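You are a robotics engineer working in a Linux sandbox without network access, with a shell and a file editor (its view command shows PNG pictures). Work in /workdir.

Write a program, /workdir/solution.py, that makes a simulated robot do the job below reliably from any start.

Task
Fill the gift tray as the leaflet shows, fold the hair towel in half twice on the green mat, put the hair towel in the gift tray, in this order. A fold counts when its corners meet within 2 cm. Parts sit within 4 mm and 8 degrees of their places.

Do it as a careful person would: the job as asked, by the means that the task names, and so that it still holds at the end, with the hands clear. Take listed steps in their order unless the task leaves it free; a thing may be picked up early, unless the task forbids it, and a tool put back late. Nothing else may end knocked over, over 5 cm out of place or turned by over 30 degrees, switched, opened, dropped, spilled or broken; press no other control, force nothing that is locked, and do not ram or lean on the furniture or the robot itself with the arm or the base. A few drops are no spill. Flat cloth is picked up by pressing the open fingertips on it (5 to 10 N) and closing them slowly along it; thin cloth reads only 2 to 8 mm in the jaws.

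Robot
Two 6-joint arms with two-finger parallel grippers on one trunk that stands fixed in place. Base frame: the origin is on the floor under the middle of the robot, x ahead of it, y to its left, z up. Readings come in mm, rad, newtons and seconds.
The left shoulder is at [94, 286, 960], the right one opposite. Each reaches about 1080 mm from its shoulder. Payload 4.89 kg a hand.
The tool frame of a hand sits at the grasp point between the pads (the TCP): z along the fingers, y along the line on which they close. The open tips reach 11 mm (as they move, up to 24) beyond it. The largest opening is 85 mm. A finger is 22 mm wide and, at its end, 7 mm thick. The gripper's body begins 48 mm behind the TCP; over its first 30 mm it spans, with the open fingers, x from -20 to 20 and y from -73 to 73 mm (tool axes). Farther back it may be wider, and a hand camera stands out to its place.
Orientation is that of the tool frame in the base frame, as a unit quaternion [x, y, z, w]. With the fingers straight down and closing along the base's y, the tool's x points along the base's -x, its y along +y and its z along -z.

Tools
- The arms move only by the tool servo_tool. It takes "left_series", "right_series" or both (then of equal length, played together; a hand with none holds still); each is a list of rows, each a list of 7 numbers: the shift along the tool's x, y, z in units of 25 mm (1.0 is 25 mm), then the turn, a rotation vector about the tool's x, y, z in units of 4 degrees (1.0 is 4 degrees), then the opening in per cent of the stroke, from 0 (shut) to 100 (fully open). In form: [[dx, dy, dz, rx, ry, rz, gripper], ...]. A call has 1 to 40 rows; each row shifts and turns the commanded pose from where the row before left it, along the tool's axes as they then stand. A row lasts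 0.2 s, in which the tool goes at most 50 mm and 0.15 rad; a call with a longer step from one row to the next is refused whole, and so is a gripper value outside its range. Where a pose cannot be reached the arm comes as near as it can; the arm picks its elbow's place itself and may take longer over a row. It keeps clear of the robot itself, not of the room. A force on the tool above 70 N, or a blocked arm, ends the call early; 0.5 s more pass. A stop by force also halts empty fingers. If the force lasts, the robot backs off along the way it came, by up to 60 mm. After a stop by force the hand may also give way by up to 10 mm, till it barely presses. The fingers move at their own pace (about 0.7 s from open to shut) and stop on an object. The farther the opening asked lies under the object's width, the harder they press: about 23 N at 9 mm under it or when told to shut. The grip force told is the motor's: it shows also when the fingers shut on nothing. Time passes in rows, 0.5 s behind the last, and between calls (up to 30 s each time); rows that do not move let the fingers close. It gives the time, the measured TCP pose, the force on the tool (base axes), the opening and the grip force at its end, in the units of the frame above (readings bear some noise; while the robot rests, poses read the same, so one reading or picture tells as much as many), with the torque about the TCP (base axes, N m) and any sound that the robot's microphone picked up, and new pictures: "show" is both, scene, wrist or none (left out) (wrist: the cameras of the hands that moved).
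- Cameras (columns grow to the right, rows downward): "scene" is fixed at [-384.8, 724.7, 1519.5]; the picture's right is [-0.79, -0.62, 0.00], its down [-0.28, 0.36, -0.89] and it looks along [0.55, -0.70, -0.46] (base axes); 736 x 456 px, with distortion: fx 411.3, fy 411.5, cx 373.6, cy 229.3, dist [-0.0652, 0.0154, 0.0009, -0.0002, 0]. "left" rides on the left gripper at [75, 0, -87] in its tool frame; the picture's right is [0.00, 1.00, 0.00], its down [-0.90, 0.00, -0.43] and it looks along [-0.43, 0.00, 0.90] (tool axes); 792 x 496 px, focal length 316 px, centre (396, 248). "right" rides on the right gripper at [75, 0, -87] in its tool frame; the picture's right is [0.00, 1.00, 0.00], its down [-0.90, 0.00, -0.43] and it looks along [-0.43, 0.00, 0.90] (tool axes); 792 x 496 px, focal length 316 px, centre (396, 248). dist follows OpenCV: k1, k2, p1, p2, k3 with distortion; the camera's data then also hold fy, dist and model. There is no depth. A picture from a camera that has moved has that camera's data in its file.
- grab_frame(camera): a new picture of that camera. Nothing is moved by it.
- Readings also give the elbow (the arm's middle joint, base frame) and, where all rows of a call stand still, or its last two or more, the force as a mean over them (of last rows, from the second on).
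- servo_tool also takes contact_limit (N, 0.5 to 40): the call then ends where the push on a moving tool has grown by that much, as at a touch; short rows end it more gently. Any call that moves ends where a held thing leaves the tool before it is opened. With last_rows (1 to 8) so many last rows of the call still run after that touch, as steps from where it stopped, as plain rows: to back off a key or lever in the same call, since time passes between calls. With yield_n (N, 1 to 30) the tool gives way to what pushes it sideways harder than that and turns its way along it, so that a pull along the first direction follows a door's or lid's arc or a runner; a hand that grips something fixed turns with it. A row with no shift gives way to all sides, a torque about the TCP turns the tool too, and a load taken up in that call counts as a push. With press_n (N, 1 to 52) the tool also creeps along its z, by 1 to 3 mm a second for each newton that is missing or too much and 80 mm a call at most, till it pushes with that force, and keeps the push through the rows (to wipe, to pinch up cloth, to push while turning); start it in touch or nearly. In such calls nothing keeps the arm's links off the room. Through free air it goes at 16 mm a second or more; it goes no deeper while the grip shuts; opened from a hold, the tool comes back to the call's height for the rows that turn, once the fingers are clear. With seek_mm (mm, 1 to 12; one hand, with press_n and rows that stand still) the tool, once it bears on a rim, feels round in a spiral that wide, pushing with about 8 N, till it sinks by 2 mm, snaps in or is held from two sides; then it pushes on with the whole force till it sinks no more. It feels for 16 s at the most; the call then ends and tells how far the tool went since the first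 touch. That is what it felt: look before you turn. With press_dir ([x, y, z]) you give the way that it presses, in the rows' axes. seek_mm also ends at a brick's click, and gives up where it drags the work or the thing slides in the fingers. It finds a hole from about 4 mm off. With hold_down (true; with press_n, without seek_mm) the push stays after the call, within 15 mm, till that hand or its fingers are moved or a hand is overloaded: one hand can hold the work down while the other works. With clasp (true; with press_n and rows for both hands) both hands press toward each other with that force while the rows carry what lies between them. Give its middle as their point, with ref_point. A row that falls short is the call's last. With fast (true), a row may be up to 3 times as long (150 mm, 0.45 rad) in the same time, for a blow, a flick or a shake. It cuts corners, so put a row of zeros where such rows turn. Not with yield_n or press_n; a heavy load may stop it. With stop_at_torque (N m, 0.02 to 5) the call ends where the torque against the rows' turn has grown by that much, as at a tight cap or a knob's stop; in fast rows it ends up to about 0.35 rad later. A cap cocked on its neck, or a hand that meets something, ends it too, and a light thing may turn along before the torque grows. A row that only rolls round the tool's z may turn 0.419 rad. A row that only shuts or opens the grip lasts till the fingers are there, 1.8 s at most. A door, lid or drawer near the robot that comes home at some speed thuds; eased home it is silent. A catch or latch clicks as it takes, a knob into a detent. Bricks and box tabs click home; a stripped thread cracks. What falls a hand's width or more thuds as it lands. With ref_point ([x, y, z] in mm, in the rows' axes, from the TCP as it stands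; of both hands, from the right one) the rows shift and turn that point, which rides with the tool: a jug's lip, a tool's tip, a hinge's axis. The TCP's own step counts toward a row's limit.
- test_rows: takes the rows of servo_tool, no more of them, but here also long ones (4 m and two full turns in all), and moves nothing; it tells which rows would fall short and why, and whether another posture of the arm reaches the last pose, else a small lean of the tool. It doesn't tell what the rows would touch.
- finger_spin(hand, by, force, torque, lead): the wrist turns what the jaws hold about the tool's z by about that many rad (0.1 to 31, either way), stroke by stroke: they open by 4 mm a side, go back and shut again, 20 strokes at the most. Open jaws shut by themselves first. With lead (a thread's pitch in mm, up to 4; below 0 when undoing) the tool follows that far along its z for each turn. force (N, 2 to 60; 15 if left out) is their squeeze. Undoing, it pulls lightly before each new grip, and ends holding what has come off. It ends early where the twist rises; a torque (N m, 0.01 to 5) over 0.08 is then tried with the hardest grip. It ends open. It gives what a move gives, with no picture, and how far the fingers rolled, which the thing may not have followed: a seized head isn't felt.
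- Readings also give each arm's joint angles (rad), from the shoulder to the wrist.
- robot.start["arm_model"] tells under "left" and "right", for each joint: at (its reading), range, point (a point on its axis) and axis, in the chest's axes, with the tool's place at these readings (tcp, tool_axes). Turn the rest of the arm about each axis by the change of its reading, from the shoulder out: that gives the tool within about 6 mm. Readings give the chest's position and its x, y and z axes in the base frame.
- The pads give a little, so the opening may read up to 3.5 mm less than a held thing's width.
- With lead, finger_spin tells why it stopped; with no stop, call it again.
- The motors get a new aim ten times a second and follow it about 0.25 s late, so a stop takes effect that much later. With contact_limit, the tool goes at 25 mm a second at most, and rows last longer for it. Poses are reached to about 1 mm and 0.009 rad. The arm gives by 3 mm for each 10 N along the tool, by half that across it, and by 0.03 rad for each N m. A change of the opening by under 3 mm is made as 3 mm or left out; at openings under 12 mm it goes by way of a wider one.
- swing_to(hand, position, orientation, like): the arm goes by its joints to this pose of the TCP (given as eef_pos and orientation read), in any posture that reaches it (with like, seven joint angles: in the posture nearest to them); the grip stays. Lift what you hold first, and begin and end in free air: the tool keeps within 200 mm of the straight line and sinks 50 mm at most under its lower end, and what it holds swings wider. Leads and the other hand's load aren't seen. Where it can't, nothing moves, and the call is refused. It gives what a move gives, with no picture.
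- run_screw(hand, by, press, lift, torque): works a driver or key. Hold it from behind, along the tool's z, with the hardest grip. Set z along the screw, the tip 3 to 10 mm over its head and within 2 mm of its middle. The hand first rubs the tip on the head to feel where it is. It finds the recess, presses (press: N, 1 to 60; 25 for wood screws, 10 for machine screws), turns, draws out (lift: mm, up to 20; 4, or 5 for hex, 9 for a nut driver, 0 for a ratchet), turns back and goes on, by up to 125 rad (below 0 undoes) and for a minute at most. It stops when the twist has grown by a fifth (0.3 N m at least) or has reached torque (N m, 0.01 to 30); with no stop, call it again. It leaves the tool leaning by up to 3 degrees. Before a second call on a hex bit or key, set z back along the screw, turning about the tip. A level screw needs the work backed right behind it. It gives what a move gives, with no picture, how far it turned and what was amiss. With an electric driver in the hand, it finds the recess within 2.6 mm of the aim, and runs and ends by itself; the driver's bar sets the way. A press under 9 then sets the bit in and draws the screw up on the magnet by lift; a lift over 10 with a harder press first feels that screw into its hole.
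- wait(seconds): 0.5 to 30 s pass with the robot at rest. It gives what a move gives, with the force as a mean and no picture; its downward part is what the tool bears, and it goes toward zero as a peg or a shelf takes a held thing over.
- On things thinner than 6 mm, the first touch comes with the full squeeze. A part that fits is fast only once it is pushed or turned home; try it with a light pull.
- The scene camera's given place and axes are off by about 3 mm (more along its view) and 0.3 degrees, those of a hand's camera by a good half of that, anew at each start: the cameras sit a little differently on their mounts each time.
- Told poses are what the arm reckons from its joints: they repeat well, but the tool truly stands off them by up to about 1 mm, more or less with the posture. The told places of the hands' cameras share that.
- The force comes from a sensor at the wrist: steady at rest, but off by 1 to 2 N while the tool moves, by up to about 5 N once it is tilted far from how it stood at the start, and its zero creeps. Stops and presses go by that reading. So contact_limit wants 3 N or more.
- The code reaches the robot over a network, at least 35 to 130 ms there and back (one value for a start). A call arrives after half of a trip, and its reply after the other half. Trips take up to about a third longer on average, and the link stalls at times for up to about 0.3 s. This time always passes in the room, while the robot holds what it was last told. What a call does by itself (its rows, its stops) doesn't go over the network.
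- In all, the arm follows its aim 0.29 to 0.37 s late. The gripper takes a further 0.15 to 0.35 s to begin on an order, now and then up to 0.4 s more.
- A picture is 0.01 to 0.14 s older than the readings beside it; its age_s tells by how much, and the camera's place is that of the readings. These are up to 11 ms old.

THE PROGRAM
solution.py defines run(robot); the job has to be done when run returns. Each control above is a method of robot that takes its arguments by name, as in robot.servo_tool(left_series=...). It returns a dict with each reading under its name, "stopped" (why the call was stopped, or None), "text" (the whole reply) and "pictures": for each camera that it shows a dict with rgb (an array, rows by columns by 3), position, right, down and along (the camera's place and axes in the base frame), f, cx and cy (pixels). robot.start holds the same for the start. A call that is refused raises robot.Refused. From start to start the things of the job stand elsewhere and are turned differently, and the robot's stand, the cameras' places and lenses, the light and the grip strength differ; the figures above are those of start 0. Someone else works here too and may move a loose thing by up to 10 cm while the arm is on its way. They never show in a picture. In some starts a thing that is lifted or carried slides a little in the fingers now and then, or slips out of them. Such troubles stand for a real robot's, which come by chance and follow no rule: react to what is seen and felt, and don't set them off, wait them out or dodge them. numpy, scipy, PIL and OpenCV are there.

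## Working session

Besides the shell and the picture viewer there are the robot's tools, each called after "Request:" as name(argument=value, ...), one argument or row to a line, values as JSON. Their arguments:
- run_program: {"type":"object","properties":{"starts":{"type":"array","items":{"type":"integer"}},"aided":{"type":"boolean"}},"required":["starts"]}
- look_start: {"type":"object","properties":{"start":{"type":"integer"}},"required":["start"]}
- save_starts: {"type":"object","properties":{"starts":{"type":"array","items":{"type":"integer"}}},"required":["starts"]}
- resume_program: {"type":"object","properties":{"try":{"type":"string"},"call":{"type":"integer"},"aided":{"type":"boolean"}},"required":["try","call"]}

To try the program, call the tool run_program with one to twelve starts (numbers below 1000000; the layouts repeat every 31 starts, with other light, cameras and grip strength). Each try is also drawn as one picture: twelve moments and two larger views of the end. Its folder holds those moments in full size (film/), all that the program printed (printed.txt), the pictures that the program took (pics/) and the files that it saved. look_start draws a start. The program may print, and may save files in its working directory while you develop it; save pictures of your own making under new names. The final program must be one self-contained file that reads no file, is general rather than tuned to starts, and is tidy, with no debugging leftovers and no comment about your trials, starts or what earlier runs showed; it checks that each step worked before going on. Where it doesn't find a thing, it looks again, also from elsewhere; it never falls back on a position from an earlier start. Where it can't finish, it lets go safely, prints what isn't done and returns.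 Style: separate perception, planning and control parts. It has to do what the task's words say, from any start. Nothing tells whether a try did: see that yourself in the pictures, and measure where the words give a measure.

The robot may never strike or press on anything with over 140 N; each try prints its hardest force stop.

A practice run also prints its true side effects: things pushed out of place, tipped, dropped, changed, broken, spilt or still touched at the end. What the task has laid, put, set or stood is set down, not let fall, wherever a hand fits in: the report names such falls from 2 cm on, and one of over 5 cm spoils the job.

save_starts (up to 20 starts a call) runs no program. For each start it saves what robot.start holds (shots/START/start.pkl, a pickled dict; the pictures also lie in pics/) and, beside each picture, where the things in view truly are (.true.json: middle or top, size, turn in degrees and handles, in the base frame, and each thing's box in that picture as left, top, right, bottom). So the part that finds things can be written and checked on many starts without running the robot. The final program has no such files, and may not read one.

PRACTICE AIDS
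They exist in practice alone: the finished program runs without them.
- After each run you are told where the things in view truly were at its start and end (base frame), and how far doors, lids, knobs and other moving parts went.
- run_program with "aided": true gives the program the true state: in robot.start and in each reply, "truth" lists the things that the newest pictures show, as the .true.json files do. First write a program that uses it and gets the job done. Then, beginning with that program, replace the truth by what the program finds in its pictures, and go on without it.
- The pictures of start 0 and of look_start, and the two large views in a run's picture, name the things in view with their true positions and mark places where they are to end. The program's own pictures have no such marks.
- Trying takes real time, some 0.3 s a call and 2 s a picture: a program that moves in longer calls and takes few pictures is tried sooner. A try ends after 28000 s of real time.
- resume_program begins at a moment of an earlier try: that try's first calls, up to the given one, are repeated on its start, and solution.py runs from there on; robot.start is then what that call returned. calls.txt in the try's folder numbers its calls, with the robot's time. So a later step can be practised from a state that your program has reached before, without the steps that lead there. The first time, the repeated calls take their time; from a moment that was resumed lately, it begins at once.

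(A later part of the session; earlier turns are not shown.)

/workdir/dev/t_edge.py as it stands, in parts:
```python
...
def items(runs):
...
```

Request:
run_program(
  starts=[1024,1025,1026,1027,1028,1029,1030,1031,1032,1033,1034,1035],
  aided=false,
)

```text
start 1024: the program ran to its end; ended at 631 s after 251 calls; force stops 0; side effects: none; picture: runs/072_start1024/film.png
truly, at the start (base frame, mm): mini shampoo middle [714.0, 299.0, 782.0], turned 91.0 degrees; mini conditioner middle [701.0, 216.0, 782.0], turned -80.0 degrees; mini shower gel middle [664.0, 279.0, 782.0], turned -3.0 degrees; wrapped soap middle [698.0, 83.0, 760.0], turned -158.0 degrees; hair towel middle [853.0, -282.0, 763.0], its own corners [[838.0, -298.0, 745.0], [966.0, -384.0, 747.0], [918.0, -146.0, 745.0], [731.0, -173.0, 745.0]], 34% lying open; green mat top [825.0, -205.0, 742.0], turned -90.0 degrees; gift tray top [914.0, 185.0, 745.0], turned 180.0 degrees; gift tray middle [880.0, 185.0, 757.0], turned 180.0 degrees
truly, at the end (base frame, mm): mini shampoo middle [784.0, 282.0, 787.0], turned 121.0 degrees; mini conditioner middle [784.0, 225.0, 787.0], turned -79.0 degrees; mini shower gel middle [784.0, 167.0, 787.0], turned -3.0 degrees; wrapped soap middle [784.0, 95.0, 765.0], turned 180.0 degrees; hair towel middle [923.0, 197.0, 757.0], its own corners [[989.0, 92.0, 752.0], [996.0, 111.0, 748.0], [995.0, 106.0, 766.0], [998.0, 105.0, 759.0]], 26% lying open; green mat top [825.0, -205.0, 742.0], turned -90.0 degrees; gift tray top [915.0, 184.0, 745.0], turned -180.0 degrees
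truly, parts that move: red mailer left inner wall turns from 90 (shut) to 0 (open) degrees: -0 at the start, -0 to -0 on the way, -0 at the end; red mailer left front ear turns from 90 (shut) to 0 (open) degrees: -0 at the start, -0 to -0 on the way, -0 at the end; red mailer left outer wall turns from 90 (shut) to 0 (open) degrees: -0 at the start, -0 to -0 on the way, -0 at the end; red mailer left back ear turns from 90 (shut) to 0 (open) degrees: 0 at the start, 0 to 0 on the way, 0 at the end; red mailer left wall top turns from 90 (shut) to 0 (open) degrees: -0 at the start, -0 to -0 on the way, -0 at the end; red mailer left lid wing turns from 90 (shut) to 0 (open) degrees: 0 at the start, 0 to 0 on the way, 0 at the end; red mailer lid turns from 90 (shut) to 0 (open) degrees: -0 at the start, -0 to -0 on the way, -0 at the end; red mailer front wall turns from 90 (shut) to 0 (open) degrees: 0 at the start, 0 to 0 on the way, 0 at the end
Folded once: the towel's edges are 8 mm apart at its corners.
Folded twice: the towel's edges are 12 mm apart at its corners.
Folded once: the towel's edges are 14 mm apart at its corners.
Folded twice: the towel's edges are 12 mm apart at its corners.
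In the tray: the towel's edges are 12 mm apart at its corners.
Done.

start 1025: the program ran to its end; ended at 823 s after 327 calls; force stops 0; side effects: none; picture: runs/072_start1025/film.png
truly, at the start (base frame, mm): mini shampoo middle [630.0, 361.0, 782.0], turned -142.0 degrees; mini conditioner middle [635.0, 300.0, 782.0], turned -169.0 degrees; mini shower gel middle [625.0, 244.0, 782.0], turned -73.0 degrees; wrapped soap middle [638.0, 155.0, 760.0], turned -114.0 degrees; hair towel middle [793.0, -235.0, 763.0], its own corners [[779.0, -250.0, 745.0], [921.0, -317.0, 747.0], [836.0, -110.0, 745.0], [665.0, -132.0, 745.0]], 35% lying open; green mat top [775.0, -155.0, 742.0], turned -90.0 degrees; gift tray top [864.0, 235.0, 745.0], turned 180.0 degrees; gift tray middle [830.0, 235.0, 757.0], turned 180.0 degrees
truly, at the end (base frame, mm): mini shampoo middle [732.0, 334.0, 787.0], turned -142.0 degrees; mini conditioner middle [732.0, 275.0, 787.0], turned -169.0 degrees; mini shower gel middle [732.0, 217.0, 787.0], turned -73.0 degrees; wrapped soap middle [731.0, 144.0, 765.0], turned 179.0 degrees; hair towel middle [862.0, 246.0, 756.0], its own corners [[925.0, 156.0, 748.0], [930.0, 146.0, 750.0], [928.0, 142.0, 756.0], [930.0, 154.0, 765.0]], 26% lying open; green mat top [775.0, -155.0, 742.0], turned -90.0 degrees; gift tray top [864.0, 235.0, 745.0], turned 180.0 degrees; red mailer left front ear middle [656.0, -628.0, 741.0], turned to -0.0 degrees (shut 90.0, open 0.0); red mailer left inner wall middle [733.0, -561.0, 741.0], turned to -0.0 degrees (shut 90.0, open 0.0)
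truly, parts that move: red mailer left front ear turns from 90 (shut) to 0 (open) degrees: -0 at the start, -0 to -0 on the way, -0 at the end; red mailer left inner wall turns from 90 (shut) to 0 (open) degrees: -0 at the start, -0 to -0 on the way, -0 at the end; red mailer left wall top turns from 90 (shut) to 0 (open) degrees: -0 at the start, -0 to -0 on the way, -0 at the end; red mailer left outer wall turns from 90 (shut) to 0 (open) degrees: -0 at the start, -0 to -0 on the way, -0 at the end; red mailer left back ear turns from 90 (shut) to 0 (open) degrees: 0 at the start, 0 to 0 on the way, 0 at the end; red mailer left lid wing turns from 90 (shut) to 0 (open) degrees: 0 at the start, 0 to 0 on the way, 0 at the end; red mailer front wall turns from 90 (shut) to 0 (open) degrees: 0 at the start, 0 to 0 on the way, 0 at the end; red mailer back wall turns from 90 (shut) to 0 (open) degrees: -0 at the start, -0 to -0 on the way, -0 at the end
Trying again: the soap is not in the jaws
Folded once: the towel's edges are 4 mm apart at its corners.
Folded twice: the towel's edges are 13 mm apart at its corners.
Folded once: the towel's edges are 8 mm apart at its corners.
Folded twice: the towel's edges are 10 mm apart at its corners.
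In the tray: the towel's edges are 8 mm apart at its corners.
Done.

start 1026: the program ran to its end; ended at 2992 s after 1082 calls; force stops 0; side effects: none; picture: runs/072_start1026/film.png
truly, at the start (base frame, mm): mini shampoo middle [336.0, 19.0, 782.0], turned -123.0 degrees; mini conditioner middle [392.0, 36.0, 782.0], turned -1.0 degrees; mini shower gel middle [477.0, 52.0, 782.0], turned 20.0 degrees; wrapped soap middle [572.0, 35.0, 760.0], turned -25.0 degrees; hair towel middle [873.0, 176.0, 766.0], its own corners [[882.0, 167.0, 745.0], [936.0, 310.0, 752.0], [815.0, 239.0, 781.0], [762.0, 43.0, 745.0]], 30% lying open; gift tray top [465.0, 264.0, 745.0], turned -90.0 degrees; gift leaflet middle [732.0, 515.0, 873.0], turned 11.0 degrees; gift tray middle [465.0, 230.0, 757.0], turned -90.0 degrees
truly, at the end (base frame, mm): mini shampoo middle [366.0, 134.0, 787.0], turned -123.0 degrees; mini conditioner middle [424.0, 134.0, 787.0], turned -1.0 degrees; mini shower gel middle [481.0, 133.0, 787.0], turned 11.0 degrees; wrapped soap middle [553.0, 134.0, 765.0], turned -90.0 degrees; hair towel middle [456.0, 266.0, 757.0], its own corners [[550.0, 328.0, 748.0], [556.0, 334.0, 753.0], [558.0, 335.0, 758.0], [545.0, 334.0, 766.0]], 25% lying open; green mat top [855.0, 175.0, 742.0], turned 0.0 degrees; gift tray top [464.0, 265.0, 745.0], turned -90.0 degrees; gift leaflet middle [732.0, 516.0, 873.0], turned 11.0 degrees; gift tray middle [464.0, 231.0, 757.0], turned -90.0 degrees
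truly, parts that move: red mailer left inner wall turns from 90 (shut) to 0 (open) degrees: -0 at the start, -0 to -0 on the way, -0 at the end; red mailer left wall top turns from 90 (shut) to 0 (open) degrees: -0 at the start, -0 to -0 on the way, -0 at the end; red mailer left back ear turns from 90 (shut) to 0 (open) degrees: 0 at the start, 0 to 0 on the way, 0 at the end; red mailer left lid wing turns from 90 (shut) to 0 (open) degrees: 0 at the start, 0 to 0 on the way, 0 at the end; red mailer left outer wall turns from 90 (shut) to 0 (open) degrees: -0 at the start, -0 to -0 on the way, -0 at the end; red mailer left front ear turns from 90 (shut) to 0 (open) degrees: -0 at the start, -0 to -0 on the way, -0 at the end; red mailer back wall turns from 90 (shut) to 0 (open) degrees: -0 at the start, -0 to -0 on the way, -0 at the end; red mailer tuck flap turns from 90 (shut) to 0 (open) degrees: -0 at the start, -0 to -0 on the way, -0 at the end
Trying again: the towel slipped from the fingers
Trying again: the towel hangs from the fingers
Trying again: the towel hangs from the fingers
Trying again: the towel hangs from the fingers
Trying again: the towel hangs from the fingers
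Trying again: the towel hangs from the fingers
Trying again: the towel hangs from the fingers
Trying again: the towel hangs from the fingers
Trying again: the towel hangs from the fingers
Trying again: the towel hangs from the fingers
Trying again: the towel hangs from the fingers
Trying again: the towel hangs from the fingers
Trying again: the towel hangs from the fingers
Trying again: the towel hangs from the fingers
Trying again: the towel hangs from the fingers
Trying again: the towel hangs from the fingers
Trying again: the towel hangs from the fingers
Trying again: the towel hangs from the fingers
Trying again: the towel hangs from the fingers
Trying again: the towel hangs from the fingers
Trying again: the towel hangs from the fingers
Trying again: the fingers did not get hold of the towel
Trying again: the fingers did not get hold of the towel
Folded once: the towel's edges are 18 mm apart at its corners.
Trying again: the fingers did not get hold of the towel
Trying again: the fingers did not get hold of the towel
Trying again: the fingers did not get hold of the towel
Folded once: the towel's edges are 14 mm apart at its corners.
Folded twice: the towel's edges are 7 mm apart at its corners.
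In the tray: the towel's edges are 13 mm apart at its corners.
Folded once: the towel's edges are 4 mm apart at its corners.
Folded twice: the towel's edges are 10 mm apart at its corners.
In the tray: the towel's edges are 10 mm apart at its corners.
Done.

start 1027: the program ran to its end; ended at 713 s after 275 calls; force stops 0; side effects: none; picture: runs/072_start1027/film.png
truly, at the start (base frame, mm): mini shampoo middle [682.0, 402.0, 782.0], turned -88.0 degrees; mini conditioner middle [671.0, 353.0, 782.0], turned -94.0 degrees; mini shower gel middle [681.0, 245.0, 782.0], turned 113.0 degrees; wrapped soap middle [677.0, 161.0, 760.0], turned 7.0 degrees; hair towel middle [836.0, -169.0, 763.0], its own corners [[842.0, -165.0, 745.0], [967.0, -215.0, 746.0], [857.0, -20.0, 745.0], [692.0, -77.0, 745.0]], 31% lying open; green mat top [825.0, -105.0, 742.0], turned -90.0 degrees; gift tray top [914.0, 285.0, 745.0], turned 180.0 degrees; gift tray middle [880.0, 285.0, 757.0], turned 180.0 degrees
truly, at the end (base frame, mm): mini shampoo middle [783.0, 383.0, 787.0], turned -88.0 degrees; mini conditioner middle [783.0, 324.0, 787.0], turned -99.0 degrees; mini shower gel middle [783.0, 266.0, 787.0], turned 113.0 degrees; wrapped soap middle [782.0, 195.0, 765.0], turned 0.0 degrees; hair towel middle [911.0, 295.0, 757.0], its own corners [[985.0, 195.0, 753.0], [979.0, 208.0, 748.0], [978.0, 203.0, 767.0], [984.0, 200.0, 759.0]], 26% lying open; green mat top [825.0, -105.0, 742.0], turned -90.0 degrees; gift tray top [914.0, 285.0, 745.0], turned 180.0 degrees; red mailer left front ear middle [706.0, -578.0, 741.0], turned to -0.0 degrees (shut 90.0, open 0.0)
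truly, parts that move: red mailer left front ear turns from 90 (shut) to 0 (open) degrees: -0 at the start, -0 to -0 on the way, -0 at the end; red mailer left inner wall turns from 90 (shut) to 0 (open) degrees: -0 at the start, -0 to -0 on the way, -0 at the end; red mailer left outer wall turns from 90 (shut) to 0 (open) degrees: -0 at the start, -0 to -0 on the way, -0 at the end; red mailer left back ear turns from 90 (shut) to 0 (open) degrees: 0 at the start, 0 to 0 on the way, 0 at the end; red mailer left wall top turns from 90 (shut) to 0 (open) degrees: -0 at the start, -0 to -0 on the way, -0 at the end; red mailer left lid wing turns from 90 (shut) to 0 (open) degrees: 0 at the start, 0 to 0 on the way, 0 at the end; red mailer front wall turns from 90 (shut) to 0 (open) degrees: 0 at the start, 0 to 0 on the way, 0 at the end; red mailer lid turns from 90 (shut) to 0 (open) degrees: -0 at the start, -0 to -0 on the way, -0 at the end
Folded once: the towel's edges are 7 mm apart at its corners.
Folded twice: the towel's edges are 14 mm apart at its corners.
Folded once: the towel's edges are 10 mm apart at its corners.
Folded twice: the towel's edges are 7 mm apart at its corners.
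In the tray: the towel's edges are 6 mm apart at its corners.
Done.

start 1028: the program ran to its end; ended at 414 s after 177 calls; force stops 0; side effects: none; picture: runs/072_start1028/film.png
truly, at the start (base frame, mm): mini shampoo middle [683.0, 524.0, 782.0], turned 173.0 degrees; mini conditioner middle [700.0, 468.0, 782.0], turned -31.0 degrees; mini shower gel middle [664.0, 380.0, 782.0], turned 32.0 degrees; wrapped soap middle [685.0, 306.0, 760.0], turned 170.0 degrees; hair towel middle [816.0, -4.0, 765.0], its own corners [[794.0, -12.0, 745.0], [906.0, -112.0, 746.0], [900.0, 17.0, 763.0], [745.0, 147.0, 745.0]], 30% lying open; green mat top [825.0, -5.0, 742.0], turned -90.0 degrees; gift tray top [914.0, 385.0, 745.0], turned 180.0 degrees; gift tray middle [880.0, 385.0, 757.0], turned 180.0 degrees
truly, at the end (base frame, mm): mini shampoo middle [782.0, 482.0, 787.0], turned 170.0 degrees; mini conditioner middle [781.0, 425.0, 787.0], turned -32.0 degrees; mini shower gel middle [782.0, 366.0, 787.0], turned 33.0 degrees; wrapped soap middle [781.0, 295.0, 765.0], turned 180.0 degrees; hair towel middle [917.0, 391.0, 757.0], its own corners [[989.0, 308.0, 748.0], [995.0, 299.0, 753.0], [993.0, 297.0, 759.0], [991.0, 309.0, 766.0]], 26% lying open; green mat top [825.0, -5.0, 742.0], turned -90.0 degrees; gift tray top [914.0, 385.0, 745.0], turned 180.0 degrees; red mailer left front ear middle [706.0, -478.0, 741.0], turned to -0.0 degrees (shut 90.0, open 0.0); red mailer front wall middle [705.0, -585.0, 741.0], turned to 0.0 degrees (shut 90.0, open 0.0)
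truly, parts that move: red mailer left front ear turns from 90 (shut) to 0 (open) degrees: -0 at the start, -0 to -0 on the way, -0 at the end; red mailer front wall turns from 90 (shut) to 0 (open) degrees: 0 at the start, 0 to 0 on the way, 0 at the end; red mailer left inner wall turns from 90 (shut) to 0 (open) degrees: -0 at the start, -0 to -0 on the way, -0 at the end; red mailer left outer wall turns from 90 (shut) to 0 (open) degrees: -0 at the start, -0 to -0 on the way, -0 at the end; red mailer left wall top turns from 90 (shut) to 0 (open) degrees: -0 at the start, -0 to -0 on the way, -0 at the end; red mailer left back ear turns from 90 (shut) to 0 (open) degrees: 0 at the start, 0 to 0 on the way, 0 at the end; red mailer left lid wing turns from 90 (shut) to 0 (open) degrees: 0 at the start, 0 to 0 on the way, 0 at the end; red mailer lid turns from 90 (shut) to 0 (open) degrees: -0 at the start, -0 to -0 on the way, -0 at the end
Folded once: the towel's edges are 8 mm apart at its corners.
Folded twice: the towel's edges are 6 mm apart at its corners.
In the tray: the towel's edges are 8 mm apart at its corners.
Done.

start 1029: the program ran to its end; ended at 415 s after 195 calls; force stops 0; side effects: none; picture: runs/072_start1029/film.png
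truly, at the start (base frame, mm): mini shampoo middle [645.0, 328.0, 782.0], turned -176.0 degrees; mini conditioner middle [611.0, 272.0, 782.0], turned 113.0 degrees; mini shower gel middle [623.0, 182.0, 782.0], turned -104.0 degrees; wrapped soap middle [641.0, 119.0, 760.0], turned -143.0 degrees; hair towel middle [792.0, -267.0, 762.0], its own corners [[781.0, -276.0, 745.0], [879.0, -386.0, 747.0], [898.0, -163.0, 745.0], [674.0, -134.0, 745.0]], 36% lying open; green mat top [775.0, -155.0, 742.0], turned -90.0 degrees; gift tray top [864.0, 235.0, 745.0], turned 180.0 degrees; gift tray middle [830.0, 235.0, 757.0], turned 180.0 degrees; red mailer left inner wall middle [733.0, -561.0, 741.0], turned to -0.0 degrees (shut 90.0, open 0.0)
truly, at the end (base frame, mm): mini shampoo middle [733.0, 333.0, 787.0], turned -176.0 degrees; mini conditioner middle [733.0, 275.0, 787.0], turned 113.0 degrees; mini shower gel middle [733.0, 216.0, 787.0], turned -104.0 degrees; wrapped soap middle [733.0, 146.0, 765.0], turned -180.0 degrees; hair towel middle [869.0, 253.0, 757.0], its own corners [[929.0, 161.0, 748.0], [935.0, 152.0, 753.0], [935.0, 151.0, 759.0], [939.0, 163.0, 765.0]], 27% lying open; green mat top [775.0, -155.0, 742.0], turned -90.0 degrees; gift tray top [864.0, 235.0, 745.0], turned 180.0 degrees; red mailer left front ear middle [656.0, -628.0, 741.0], turned to -0.0 degrees (shut 90.0, open 0.0); red mailer left inner wall middle [733.0, -561.0, 741.0], turned to -0.0 degrees (shut 90.0, open 0.0)
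truly, parts that move: red mailer left inner wall turns from 90 (shut) to 0 (open) degrees: -0 at the start, -0 to -0 on the way, -0 at the end; red mailer left front ear turns from 90 (shut) to 0 (open) degrees: -0 at the start, -0 to -0 on the way, -0 at the end; red mailer left wall top turns from 90 (shut) to 0 (open) degrees: -0 at the start, -0 to -0 on the way, -0 at the end; red mailer left outer wall turns from 90 (shut) to 0 (open) degrees: -0 at the start, -0 to -0 on the way, -0 at the end; red mailer left back ear turns from 90 (shut) to 0 (open) degrees: 0 at the start, 0 to 0 on the way, 0 at the end; red mailer left lid wing turns from 90 (shut) to 0 (open) degrees: 0 at the start, 0 to 0 on the way, 0 at the end; red mailer lid turns from 90 (shut) to 0 (open) degrees: -0 at the start, -0 to -0 on the way, -0 at the end; red mailer back wall turns from 90 (shut) to 0 (open) degrees: -0 at the start, -0 to -0 on the way, -0 at the end
Trying again: stopped in row 7 (left hand): the held thing left the tool; the commanded pose is now the measured one
Folded once: the towel's edges are 6 mm apart at its corners.
Folded twice: the towel's edges are 4 mm apart at its corners.
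In the tray: the towel's edges are 9 mm apart at its corners.
Done.

start 1030: the program ran to its end; ended at 488 s after 207 calls; force stops 0; side effects: none; picture: runs/072_start1030/film.png
truly, at the start (base frame, mm): mini shampoo middle [641.0, 371.0, 782.0], turned 15.0 degrees; mini conditioner middle [663.0, 248.0, 782.0], turned -16.0 degrees; mini shower gel middle [609.0, 265.0, 782.0], turned 96.0 degrees; wrapped soap middle [654.0, 171.0, 760.0], turned -172.0 degrees; hair towel middle [796.0, -159.0, 763.0], its own corners [[783.0, -176.0, 745.0], [933.0, -222.0, 747.0], [820.0, -27.0, 745.0], [663.0, -72.0, 745.0]], 34% lying open; green mat top [775.0, -105.0, 742.0], turned -90.0 degrees; gift tray top [864.0, 285.0, 745.0], turned 180.0 degrees; gift tray middle [830.0, 285.0, 757.0], turned 180.0 degrees
truly, at the end (base frame, mm): mini shampoo middle [733.0, 384.0, 787.0], turned 15.0 degrees; mini conditioner middle [734.0, 325.0, 787.0], turned -45.0 degrees; mini shower gel middle [732.0, 266.0, 787.0], turned 96.0 degrees; wrapped soap middle [732.0, 194.0, 765.0], turned -180.0 degrees; hair towel middle [858.0, 303.0, 757.0], its own corners [[914.0, 204.0, 748.0], [917.0, 194.0, 755.0], [922.0, 199.0, 757.0], [925.0, 212.0, 765.0]], 27% lying open; green mat top [775.0, -105.0, 742.0], turned -90.0 degrees; gift tray top [864.0, 285.0, 745.0], turned 180.0 degrees; red mailer left front ear middle [656.0, -578.0, 741.0], turned to -0.0 degrees (shut 90.0, open 0.0); red mailer left inner wall middle [733.0, -511.0, 741.0], turned to -0.0 degrees (shut 90.0, open 0.0); red mailer left outer wall middle [733.0, -570.0, 741.0], turned to -0.0 degrees (shut 90.0, open 0.0); red mailer front wall middle [655.0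, -685.0, 741.0], turned to 0.0 degrees (shut 90.0, open 0.0)
truly, parts that move: red mailer left front ear turns from 90 (shut) to 0 (open) degrees: -0 at the start, -0 to -0 on the way, -0 at the end; red mailer left inner wall turns from 90 (shut) to 0 (open) degrees: -0 at the start, -0 to -0 on the way, -0 at the end; red mailer left wall top turns from 90 (shut) to 0 (open) degrees: -0 at the start, -0 to -0 on the way, -0 at the end; red mailer left outer wall turns from 90 (shut) to 0 (open) degrees: -0 at the start, -0 to -0 on the way, -0 at the end; red mailer front wall turns from 90 (shut) to 0 (open) degrees: 0 at the start, 0 to 0 on the way, 0 at the end; red mailer left back ear turns from 90 (shut) to 0 (open) degrees: 0 at the start, 0 to 0 on the way, 0 at the end; red mailer left lid wing turns from 90 (shut) to 0 (open) degrees: 0 at the start, 0 to 0 on the way, 0 at the end; red mailer lid turns from 90 (shut) to 0 (open) degrees: -0 at the start, -0 to -0 on the way, -0 at the end
Trying again: the fingers did not get hold of the towel
Folded once: the towel's edges are 7 mm apart at its corners.
Folded twice: the towel's edges are 12 mm apart at its corners.
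In the tray: the towel's edges are 10 mm apart at its corners.
Done.

start 1031: the program ran to its end; ended at 363 s after 161 calls; force stops 0; side effects: none; picture: runs/072_start1031/film.png
truly, at the start (base frame, mm): mini shampoo middle [627.0, 491.0, 782.0], turned 58.0 degrees; mini conditioner middle [642.0, 435.0, 782.0], turned -89.0 degrees; mini shower gel middle [639.0, 373.0, 782.0], turned 26.0 degrees; wrapped soap middle [631.0, 275.0, 760.0], turned 180.0 degrees; hair towel middle [748.0, -106.0, 763.0], its own corners [[747.0, -111.0, 745.0], [853.0, -209.0, 749.0], [841.0, -1.0, 745.0], [638.0, 42.0, 745.0]], 35% lying open; green mat top [775.0, -5.0, 742.0], turned -90.0 degrees; gift tray top [864.0, 385.0, 745.0], turned 180.0 degrees; gift tray middle [830.0, 385.0, 757.0], turned 180.0 degrees
truly, at the end (base frame, mm): mini shampoo middle [732.0, 483.0, 787.0], turned 57.0 degrees; mini conditioner middle [732.0, 424.0, 787.0], turned -89.0 degrees; mini shower gel middle [731.0, 367.0, 787.0], turned 26.0 degrees; wrapped soap middle [733.0, 295.0, 765.0], turned 179.0 degrees; hair towel middle [868.0, 398.0, 757.0], its own corners [[931.0, 305.0, 748.0], [936.0, 298.0, 754.0], [939.0, 299.0, 761.0], [935.0, 308.0, 766.0]], 27% lying open; green mat top [775.0, -5.0, 742.0], turned -90.0 degrees; gift tray top [864.0, 385.0, 745.0], turned 180.0 degrees; red mailer left front ear middle [656.0, -478.0, 741.0], turned to -0.0 degrees (shut 90.0, open 0.0); red mailer front wall middle [655.0, -585.0, 741.0], turned to 0.0 degrees (shut 90.0, open 0.0); red mailer left outer wall middle [733.0, -470.0, 741.0], turned to -0.0 degrees (shut 90.0, open 0.0); red mailer left wall top middle [733.0, -440.0,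 741.0], turned to -0.0 degrees (shut 90.0, open 0.0); red mailer left inner wall middle [733.0, -411.0, 741.0], turned to -0.0 degrees (shut 90.0, open 0.0); red mailer middle [733.0, -585.0, 741.0], turned -90.0 degrees; red mailer right front ear middle [656.0, -693.0, 741.0], turned to -0.0 degrees (shut 90.0, open 0.0)
truly, parts that move: red mailer left front ear turns from 90 (shut) to 0 (open) degrees: -0 at the start, -0 to -0 on the way, -0 at the end; red mailer front wall turns from 90 (shut) to 0 (open) degrees: 0 at the start, 0 to 0 on the way, 0 at the end; red mailer left outer wall turns from 90 (shut) to 0 (open) degrees: -0 at the start, -0 to -0 on the way, -0 at the end; red mailer left wall top turns from 90 (shut) to 0 (open) degrees: -0 at the start, -0 to -0 on the way, -0 at the end; red mailer left inner wall turns from 90 (shut) to 0 (open) degrees: -0 at the start, -0 to -0 on the way, -0 at the end; red mailer right front ear turns from 90 (shut) to 0 (open) degrees: -0 at the start, -0 to -0 on the way, -0 at the end; red mailer left back ear turns from 90 (shut) to 0 (open) degrees: 0 at the start, 0 to 0 on the way, 0 at the end; red mailer left lid wing turns from 90 (shut) to 0 (open) degrees: 0 at the start, 0 to 0 on the way, 0 at the end
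Folded once: the towel's edges are 7 mm apart at its corners.
Folded twice: the towel's edges are 8 mm apart at its corners.
In the tray: the towel's edges are 8 mm apart at its corners.
Done.

start 1032: the program ran to its end; ended at 372 s after 181 calls; force stops 0; side effects: none; picture: runs/072_start1032/film.png
truly, at the start (base frame, mm): mini shampoo middle [624.0, 458.0, 782.0], turned 112.0 degrees; mini conditioner middle [636.0, 375.0, 782.0], turned 97.0 degrees; mini shower gel middle [652.0, 308.0, 782.0], turned -173.0 degrees; wrapped soap middle [624.0, 241.0, 760.0], turned 2.0 degrees; hair towel middle [753.0, -51.0, 764.0], its own corners [[742.0, -62.0, 745.0], [849.0, -164.0, 747.0], [834.0, 73.0, 745.0], [660.0, 89.0, 745.0]], 33% lying open; green mat top [775.0, -55.0, 742.0], turned -90.0 degrees; gift tray top [864.0, 335.0, 745.0], turned 180.0 degrees; gift tray middle [830.0, 335.0, 757.0], turned 180.0 degrees
truly, at the end (base frame, mm): mini shampoo middle [731.0, 431.0, 787.0], turned 112.0 degrees; mini conditioner middle [730.0, 374.0, 787.0], turned 97.0 degrees; mini shower gel middle [730.0, 316.0, 787.0], turned -172.0 degrees; wrapped soap middle [731.0, 244.0, 765.0], turned 0.0 degrees; hair towel middle [864.0, 353.0, 757.0], its own corners [[923.0, 260.0, 748.0], [924.0, 243.0, 751.0], [928.0, 252.0, 759.0], [925.0, 257.0, 765.0]], 27% lying open; green mat top [775.0, -55.0, 742.0], turned -90.0 degrees; gift tray top [863.0, 334.0, 745.0], turned -180.0 degrees; red mailer left front ear middle [656.0, -528.0, 741.0], turned to -0.0 degrees (shut 90.0, open 0.0); red mailer front wall middle [655.0, -635.0, 741.0], turned to 0.0 degrees (shut 90.0, open 0.0); red mailer left inner wall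 middle [733.0, -461.0, 741.0], turned to -0.0 degrees (shut 90.0, open 0.0); red mailer left wall top middle [733.0, -490.0, 741.0], turned to -0.0 degrees (shut 90.0, open 0.0); red mailer left outer wall middle [733.0, -520.0, 741.0], turned to -0.0 degrees (shut 90.0, open 0.0)
truly, parts that move: red mailer left front ear turns from 90 (shut) to 0 (open) degrees: -0 at the start, -0 to -0 on the way, -0 at the end; red mailer front wall turns from 90 (shut) to 0 (open) degrees: 0 at the start, 0 to 0 on the way, 0 at the end; red mailer left inner wall turns from 90 (shut) to 0 (open) degrees: -0 at the start, -0 to -0 on the way, -0 at the end; red mailer left wall top turns from 90 (shut) to 0 (open) degrees: -0 at the start, -0 to -0 on the way, -0 at the end; red mailer left outer wall turns from 90 (shut) to 0 (open) degrees: -0 at the start, -0 to -0 on the way, -0 at the end; red mailer left back ear turns from 90 (shut) to 0 (open) degrees: 0 at the start, 0 to 0 on the way, 0 at the end; red mailer left lid wing turns from 90 (shut) to 0 (open) degrees: 0 at the start, 0 to 0 on the way, 0 at the end; red mailer lid turns from 90 (shut) to 0 (open) degrees: -0 at the start, -0 to -0 on the way, -0 at the end
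Trying again: stopped in row 5 (left hand): the held thing left the tool; the commanded pose is now the measured one
Folded once: the towel's edges are 10 mm apart at its corners.
Folded twice: the towel's edges are 4 mm apart at its corners.
In the tray: the towel's edges are 8 mm apart at its corners.
Done.

start 1033: the program ran to its end; ended at 822 s after 326 calls; force stops 0; side effects: none; picture: runs/072_start1033/film.png
truly, at the start (base frame, mm): mini shampoo middle [649.0, 354.0, 782.0], turned -78.0 degrees; mini conditioner middle [657.0, 298.0, 782.0], turned 72.0 degrees; mini shower gel middle [633.0, 230.0, 782.0], turned -155.0 degrees; wrapped soap middle [623.0, 145.0, 760.0], turned -171.0 degrees; hair towel middle [760.0, -244.0, 763.0], its own corners [[747.0, -257.0, 745.0], [842.0, -363.0, 747.0], [862.0, -151.0, 745.0], [669.0, -84.0, 745.0]], 35% lying open; green mat top [775.0, -155.0, 742.0], turned -90.0 degrees; gift tray top [864.0, 235.0, 745.0], turned 180.0 degrees; gift tray middle [830.0, 235.0, 757.0], turned 180.0 degrees; red mailer left inner wall middle [733.0, -561.0, 741.0], turned to -0.0 degrees (shut 90.0, open 0.0)
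truly, at the end (base frame, mm): mini shampoo middle [733.0, 332.0, 787.0], turned -78.0 degrees; mini conditioner middle [733.0, 275.0, 787.0], turned 72.0 degrees; mini shower gel middle [732.0, 217.0, 787.0], turned -154.0 degrees; wrapped soap middle [732.0, 144.0, 765.0], turned 179.0 degrees; hair towel middle [864.0, 255.0, 757.0], its own corners [[931.0, 153.0, 752.0], [931.0, 162.0, 748.0], [928.0, 160.0, 765.0], [928.0, 155.0, 758.0]], 26% lying open; green mat top [775.0, -155.0, 742.0], turned -90.0 degrees; gift tray top [864.0, 235.0, 745.0], turned 180.0 degrees; red mailer left front ear middle [656.0, -628.0, 741.0], turned to -0.0 degrees (shut 90.0, open 0.0); red mailer left inner wall middle [733.0, -561.0, 741.0], turned to -0.0 degrees (shut 90.0, open 0.0)
truly, parts that move: red mailer left inner wall turns from 90 (shut) to 0 (open) degrees: -0 at the start, -0 to -0 on the way, -0 at the end; red mailer left front ear turns from 90 (shut) to 0 (open) degrees: -0 at the start, -0 to -0 on the way, -0 at the end; red mailer left wall top turns from 90 (shut) to 0 (open) degrees: -0 at the start, -0 to -0 on the way, -0 at the end; red mailer left outer wall turns from 90 (shut) to 0 (open) degrees: -0 at the start, -0 to -0 on the way, -0 at the end; red mailer left back ear turns from 90 (shut) to 0 (open) degrees: 0 at the start, 0 to 0 on the way, 0 at the end; red mailer left lid wing turns from 90 (shut) to 0 (open) degrees: 0 at the start, 0 to 0 on the way, 0 at the end; red mailer back wall turns from 90 (shut) to 0 (open) degrees: -0 at the start, -0 to -0 on the way, -0 at the end; red mailer lid turns from 90 (shut) to 0 (open) degrees: -0 at the start, -0 to -0 on the way, -0 at the end
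Folded once: the towel's edges are 6 mm apart at its corners.
Folded twice: the towel's edges are 12 mm apart at its corners.
Folded once: the towel's edges are 7 mm apart at its corners.
Folded twice: the towel's edges are 6 mm apart at its corners.
In the tray: the towel's edges are 0 mm apart at its corners.
Done.

start 1034: the program ran to its end; ended at 376 s after 159 calls; force stops 0; side effects: none; picture: runs/072_start1034/film.png
truly, at the start (base frame, mm): mini shampoo middle [698.0, 336.0, 782.0], turned -28.0 degrees; mini conditioner middle [687.0, 228.0, 782.0], turned 70.0 degrees; mini shower gel middle [695.0, 152.0, 782.0], turned 89.0 degrees; wrapped soap middle [685.0, 61.0, 760.0], turned -78.0 degrees; hair towel middle [859.0, -228.0, 764.0], its own corners [[844.0, -238.0, 745.0], [966.0, -328.0, 746.0], [947.0, -169.0, 745.0], [737.0, -91.0, 745.0]], 33% lying open; green mat top [825.0, -205.0, 742.0], turned -90.0 degrees; gift tray top [914.0, 185.0, 745.0], turned 180.0 degrees; gift tray middle [880.0, 185.0, 757.0], turned 180.0 degrees
truly, at the end (base frame, mm): mini shampoo middle [782.0, 282.0, 787.0], turned -28.0 degrees; mini conditioner middle [783.0, 225.0, 787.0], turned 70.0 degrees; mini shower gel middle [783.0, 166.0, 787.0], turned 89.0 degrees; wrapped soap middle [782.0, 95.0, 765.0], turned -1.0 degrees; hair towel middle [918.0, 201.0, 757.0], its own corners [[991.0, 117.0, 748.0], [994.0, 106.0, 752.0], [993.0, 107.0, 758.0], [990.0, 110.0, 765.0]], 26% lying open; green mat top [825.0, -205.0, 742.0], turned -90.0 degrees; gift tray top [914.0, 185.0, 745.0], turned 180.0 degrees
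truly, parts that move: red mailer left inner wall turns from 90 (shut) to 0 (open) degrees: -0 at the start, -0 to -0 on the way, -0 at the end; red mailer left front ear turns from 90 (shut) to 0 (open) degrees: -0 at the start, -0 to -0 on the way, -0 at the end; red mailer left outer wall turns from 90 (shut) to 0 (open) degrees: -0 at the start, -0 to -0 on the way, -0 at the end; red mailer left back ear turns from 90 (shut) to 0 (open) degrees: 0 at the start, 0 to 0 on the way, 0 at the end; red mailer left wall top turns from 90 (shut) to 0 (open) degrees: -0 at the start, -0 to -0 on the way, -0 at the end; red mailer left lid wing turns from 90 (shut) to 0 (open) degrees: 0 at the start, 0 to 0 on the way, 0 at the end; red mailer front wall turns from 90 (shut) to 0 (open) degrees: 0 at the start, 0 to 0 on the way, 0 at the end; red mailer lid turns from 90 (shut) to 0 (open) degrees: -0 at the start, -0 to -0 on the way, -0 at the end
Folded once: the towel's edges are 8 mm apart at its corners.
Folded twice: the towel's edges are 4 mm apart at its corners.
In the tray: the towel's edges are 0 mm apart at its corners.
Done.

start 1035: the program ran to its end; ended at 389 s after 177 calls; force stops 0; side effects: none; picture: runs/072_start1035/film.png
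truly, at the start (base frame, mm): mini shampoo middle [705.0, 499.0, 782.0], turned -69.0 degrees; mini conditioner middle [710.0, 390.0, 782.0], turned -80.0 degrees; mini shower gel middle [679.0, 323.0, 782.0], turned -113.0 degrees; wrapped soap middle [671.0, 247.0, 760.0], turned -171.0 degrees; hair towel middle [844.0, -89.0, 763.0], its own corners [[835.0, -90.0, 745.0], [939.0, -189.0, 748.0], [944.0, -9.0, 745.0], [753.0, 67.0, 745.0]], 32% lying open; green mat top [825.0, -55.0, 742.0], turned -90.0 degrees; gift tray top [914.0, 335.0, 745.0], turned 180.0 degrees
truly, at the end (base frame, mm): mini shampoo middle [780.0, 433.0, 787.0], turned -69.0 degrees; mini conditioner middle [780.0, 373.0, 787.0], turned -79.0 degrees; mini shower gel middle [780.0, 316.0, 787.0], turned -113.0 degrees; wrapped soap middle [781.0, 244.0, 765.0], turned -179.0 degrees; hair towel middle [914.0, 347.0, 757.0], its own corners [[981.0, 258.0, 748.0], [988.0, 249.0, 754.0], [986.0, 248.0, 760.0], [988.0, 262.0, 766.0]], 27% lying open; green mat top [825.0, -55.0, 742.0], turned -90.0 degrees; gift tray top [913.0, 335.0, 745.0], turned -180.0 degrees; red mailer left front ear middle [706.0, -528.0, 741.0], turned to -0.0 degrees (shut 90.0, open 0.0); red mailer front wall middle [705.0, -635.0, 741.0], turned to 0.0 degrees (shut 90.0, open 0.0)
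truly, parts that move: red mailer left front ear turns from 90 (shut) to 0 (open) degrees: -0 at the start, -0 to -0 on the way, -0 at the end; red mailer front wall turns from 90 (shut) to 0 (open) degrees: 0 at the start, 0 to 0 on the way, 0 at the end; red mailer left inner wall turns from 90 (shut) to 0 (open) degrees: -0 at the start, -0 to -0 on the way, -0 at the end; red mailer left outer wall turns from 90 (shut) to 0 (open) degrees: -0 at the start, -0 to -0 on the way, -0 at the end; red mailer left back ear turns from 90 (shut) to 0 (open) degrees: 0 at the start, 0 to 0 on the way, 0 at the end; red mailer left wall top turns from 90 (shut) to 0 (open) degrees: -0 at the start, -0 to -0 on the way, -0 at the end; red mailer left lid wing turns from 90 (shut) to 0 (open) degrees: 0 at the start, 0 to 0 on the way, 0 at the end; red mailer lid turns from 90 (shut) to 0 (open) degrees: -0 at the start, -0 to -0 on the way, -0 at the end
Folded once: the towel's edges are 8 mm apart at its corners.
Folded twice: the towel's edges are 12 mm apart at its corners.
In the tray: the towel's edges are 10 mm apart at its corners.
Done.
```

```bash
cd /workdir; cat runs/072_start1026/printed.txt | head -40; head -5 runs/072_start1026/calls.txt; wc -l runs/072_start1026/calls.txt; ls runs/072_start1026/pics | wc -l; grep -n "hangs from" -B25 -A25 solution.py | sed -n 1,200p
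```

```text
Trying again: the towel slipped from the fingers
Trying again: the towel hangs from the fingers
Trying again: the towel hangs from the fingers
Trying again: the towel hangs from the fingers
Trying again: the towel hangs from the fingers
Trying again: the towel hangs from the fingers
Trying again: the towel hangs from the fingers
Trying again: the towel hangs from the fingers
Trying again: the towel hangs from the fingers
Trying again: the towel hangs from the fingers
Trying again: the towel hangs from the fingers
Trying again: the towel hangs from the fingers
Trying again: the towel hangs from the fingers
Trying again: the towel hangs from the fingers
Trying again: the towel hangs from the fingers
Trying again: the towel hangs from the fingers
Trying again: the towel hangs from the fingers
Trying again: the towel hangs from the fingers
Trying again: the towel hangs from the fingers
Trying again: the towel hangs from the fingers
Trying again: the towel hangs from the fingers
Trying again: the fingers did not get hold of the towel
Trying again: the fingers did not get hold of the towel
Folded once: the towel's edges are 18 mm apart at its corners.
Trying again: the fingers did not get hold of the towel
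Trying again: the fingers did not get hold of the towel
Trying again: the fingers did not get hold of the towel
Folded once: the towel's edges are 14 mm apart at its corners.
Folded twice: the towel's edges are 7 mm apart at its corners.
In the tray: the towel's edges are 13 mm apart at its corners.
Folded once: the towel's edges are 4 mm apart at its corners.
Folded twice: the towel's edges are 10 mm apart at its corners.
In the tray: the towel's edges are 10 mm apart at its corners.
Done.
1 1.8 s servo_tool
2 1.9 s grab_frame
3 2.1 s grab_frame
4 4.2 s servo_tool
5 4.3 s grab_frame
1082 runs/072_start1026/calls.txt
272
1827-            in_bay = folds == 2 and self.room.tray.moved(BAY, 0).holds(sheet.corners, np.add(BAY_SIZE, 40)).all()
1828-            if in_bay and self.is_neat(sheet, 3):
1829-                return True
1830-        elif folds is not None and self.is_neat(sheet, folds):
1831-            if (self.fold_lengthwise, self.fold_crosswise, self.stow)[folds](sheet):
1832-                self.stage, self.fruitless = folds + 1, 0
1833-                return False
1834-        bundled, self.stage = self.stage > 0 and cloth.share < 0.4, 0
1835-        if bundled or cloth.on_tray or self.fruitless >= (14 if cloth.share > 0.8 else 10):
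1836-            self.fruitless = 0
1837-            self.fetch(cloth)
1838-        else:
1839-            self.fruitless += 1
1840-            self.open_out(cloth)
1841-        return False
1842-
1843-    def inspect(self):
1844-        """The towel's outline, from more than one place where a first view does not hold all of it."""
1845-        hands, room, views, target = self.hands, self.room, [], self.expected
1846-        sights = [room.tray.o, room.mat.point(0, -150), room.mat.point(0, 150), room.mat.o]
1847-        for attempt, sight in enumerate(sights):
1848-            watchers = [self.watcher] if length(target - self.place.o) < 250 else HANDS
1849-            views.append(hands.look(target, self.LOOK_HEIGHT + 20 * attempt, [bearing(self.away), 0.0], watchers,
1850-                                    slants=(10, 17, 24, 32, 40), lead=10.0, jaws=dict.fromkeys(HANDS, 0.0)))
1851-            if any(hands.holds_cloth(h) for h in HANDS):
1852:                raise Setback("the towel hangs from the fingers")
1853-            cloth = Cloth(views, room.mat, room.tray)
1854-            if cloth.found and cloth.hidden.mean() < 0.01:
1855-                break
1856-            target = cloth.outline[cloth.hidden].mean(0) if cloth.found else sight
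1857-        if not cloth.found:
1858-            raise Setback("the towel is not to be seen")
1859-        self.expected = cloth.centre
1860-        return cloth
1861-
1862-    def look_closely(self, xy):
1863-        return self.hands.look(xy, self.CLOSE_HEIGHT, bearing(self.away) + np.array([0, 90, -90, 180]) * DEG, lead=8.0)
1864-
1865-    def is_neat(self, sheet, stage):
1866-        """Whether the towel lies flat and the folds made so far are true.
1867-
1868-        The bottom corner is hidden once there are two folds; the longer the open edge, the farther in it lies.
1869-        """
1870-        leeway = 0.5 * self.rejected
1871-        neat = sheet.rounded < (13, 10, 15, 18)[stage] + 4 * leeway
1872-        neat &= stage < 2 or sheet.sides[2] < TOWEL_LENGTH / 2 + 11 + leeway
1873-        if neat and stage > 0:
1874-            hidden = max(sheet.sides[3] - TOWEL_LENGTH / 2 - 13.5, 0) / 2 if stage > 1 else 0.0
1875-            neat = self.measure_gap(sheet, stage) + hidden < self.CHECKS[stage][-1] + leeway
1876-        self.rejected += stage > 0 and not neat
1877-        return neat
```

View /workdir/runs/072_start1026/film.png

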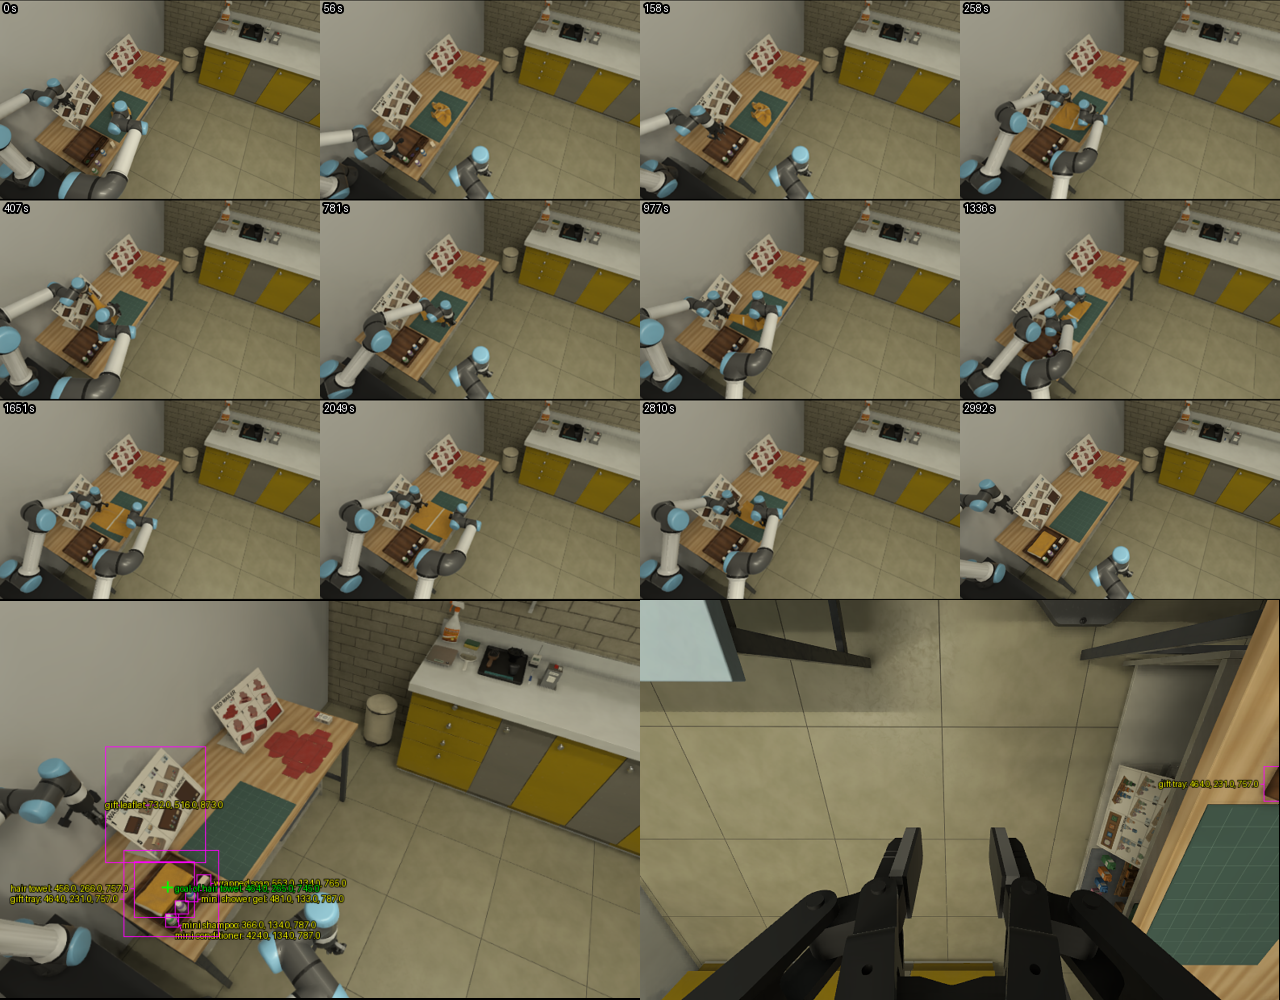

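```bash
cd /workdir && cat dev/mont3.py | head -30; python3 dev/mont3.py 072_start1026 250 560 5 1 2>&1 | tail -3; ls -la view | tail -5; grep -n "def shed\|def let_go\|def free\|def holds_cloth\|def recover\|def release" solution.py
```

```text
"""mont3.py RUN t0 t1 [cols] [every]: hand pictures of a time span (pictures matched to grab calls in order)"""
import glob,os,sys
from PIL import Image,ImageDraw
d='runs/'+sys.argv[1]; t0,t1=map(float,sys.argv[2:4]); n=int(sys.argv[4]) if sys.argv[4:] else 6; ev=int(sys.argv[5]) if sys.argv[5:] else 1
num=lambda f:int(os.path.basename(f).split('_')[0])
fs=[f for f in sorted(glob.glob(d+'/pics/*.png'),key=num) if num(f)>0]
gr=[l.split() for l in open(d+'/calls.txt') if 'grab_frame' in l]
sel=[(f,g) for f,g in zip(fs,gr) if t0<float(g[1])<t1][::ev][:48]
W=1500//n; H=W*496//792
im=Image.new('RGB',(W*n,H*((len(sel)+n-1)//n)))
for k,(f,g) in enumerate(sel):
    a=Image.open(f).convert('RGB').resize((W,H)); ImageDraw.Draw(a).text((2,2),f'{os.path.basename(f)[:-4]} call {g[0]} {g[1]}s',fill='yellow'); im.paste(a,(k%n*W,k//n*H))
if os.path.exists('view/a.png'): os.remove('view/a.png')
im.save('view/a.png'); print(len(sel),len(fs),len(gr))
10 133 133
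total 908
drwxr-xr-x  2 agent agent   4096 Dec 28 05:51 .
drwxr-xr-x 19 agent agent   4096 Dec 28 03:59 ..
-rw-r--r--  1 agent agent 754993 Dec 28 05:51 a.png
-rw-r--r--  1 agent agent 160004 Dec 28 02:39 b.png
1497:    def holds_cloth(self, hand):
1707:    def let_go(self):
```

```bash
cd /workdir && cat > /tmp/judge.py <<'E'
import numpy as np, itertools
R={1024:([915,184],180,[[784,282],[784,225],[784,167],[784,95]],[[989,92,752],[996,111,748],[995,106,766],[998,105,759]]),
1025:([864,235],180,[[732,334],[732,275],[732,217],[731,144]],[[925,156,748],[930,146,750],[928,142,756],[930,154,765]]),
1026:([464,265],-90,[[366,134],[424,134],[481,133],[553,134]],[[550,328,748],[556,334,753],[558,335,758],[545,334,766]]),
1027:([914,285],180,[[783,383],[783,324],[783,266],[782,195]],[[985,195,753],[979,208,748],[978,203,767],[984,200,759]]),
1028:([914,385],180,[[782,482],[781,425],[782,366],[781,295]],[[989,308,748],[995,299,753],[993,297,759],[991,309,766]]),
1029:([864,235],180,[[733,333],[733,275],[733,216],[733,146]],[[929,161,748],[935,152,753],[935,151,759],[939,163,765]]),
1030:([864,285],180,[[733,384],[734,325],[732,266],[732,194]],[[914,204,748],[917,194,755],[922,199,757],[925,212,765]]),
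1031:([864,385],180,[[732,483],[732,424],[731,367],[733,295]],[[931,305,748],[936,298,754],[939,299,761],[935,308,766]]),
1032:([863,334],180,[[731,431],[730,374],[730,316],[731,244]],[[923,260,748],[924,243,751],[928,252,759],[925,257,765]]),
1033:([864,235],180,[[733,332],[733,275],[732,217],[732,144]],[[931,153,752],[931,162,748],[928,160,765],[928,155,758]]),
1034:([914,185],180,[[782,282],[783,225],[783,166],[782,95]],[[991,117,748],[994,106,752],[993,107,758],[990,110,765]]),
1035:([913,335],180,[[780,433],[780,373],[780,316],[781,244]],[[981,258,748],[988,249,754],[986,248,760],[988,262,766]])}
for s,(top,a,P,C) in R.items():
    u=np.array([1,0]) if a==180 else np.array([0,1]); v=np.array([-u[1],u[0]])
    seats=[np.array(top)-133*u+k*v for k in (98,40,-18,-89.7)]
    C=np.array(C,float)
    print(s,'parts %.1f'%max(np.linalg.norm(np.array(p)-q) for p,q in zip(P,seats)),
      'corners xy %.1f'%max(np.linalg.norm((p-q)[:2]) for p,q in itertools.combinations(C,2)),
      '3d %.1f'%max(np.linalg.norm(p-q) for p,q in itertools.combinations(C,2)))
E
python3 /tmp/judge.py; cmp solution.py final_v8.py && echo same
```

```text
1024 parts 2.2 corners xy 20.2 3d 20.7
1025 parts 1.4 corners xy 14.3 3d 17.8
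1026 parts 2.1 corners xy 13.0 3d 19.6
1027 parts 2.2 corners xy 14.3 3d 19.7
1028 parts 1.4 corners xy 12.2 3d 18.1
1029 parts 2.2 corners xy 12.6 3d 19.8
1030 parts 3.0 corners xy 19.7 3d 22.1
1031 parts 2.0 corners xy 10.0 3d 18.7
1032 parts 1.4 corners xy 17.0 3d 19.8
1033 parts 2.2 corners xy 9.0 3d 17.4
1034 parts 2.2 corners xy 11.4 3d 18.4
1035 parts 2.0 corners xy 14.1 3d 19.7
same
```

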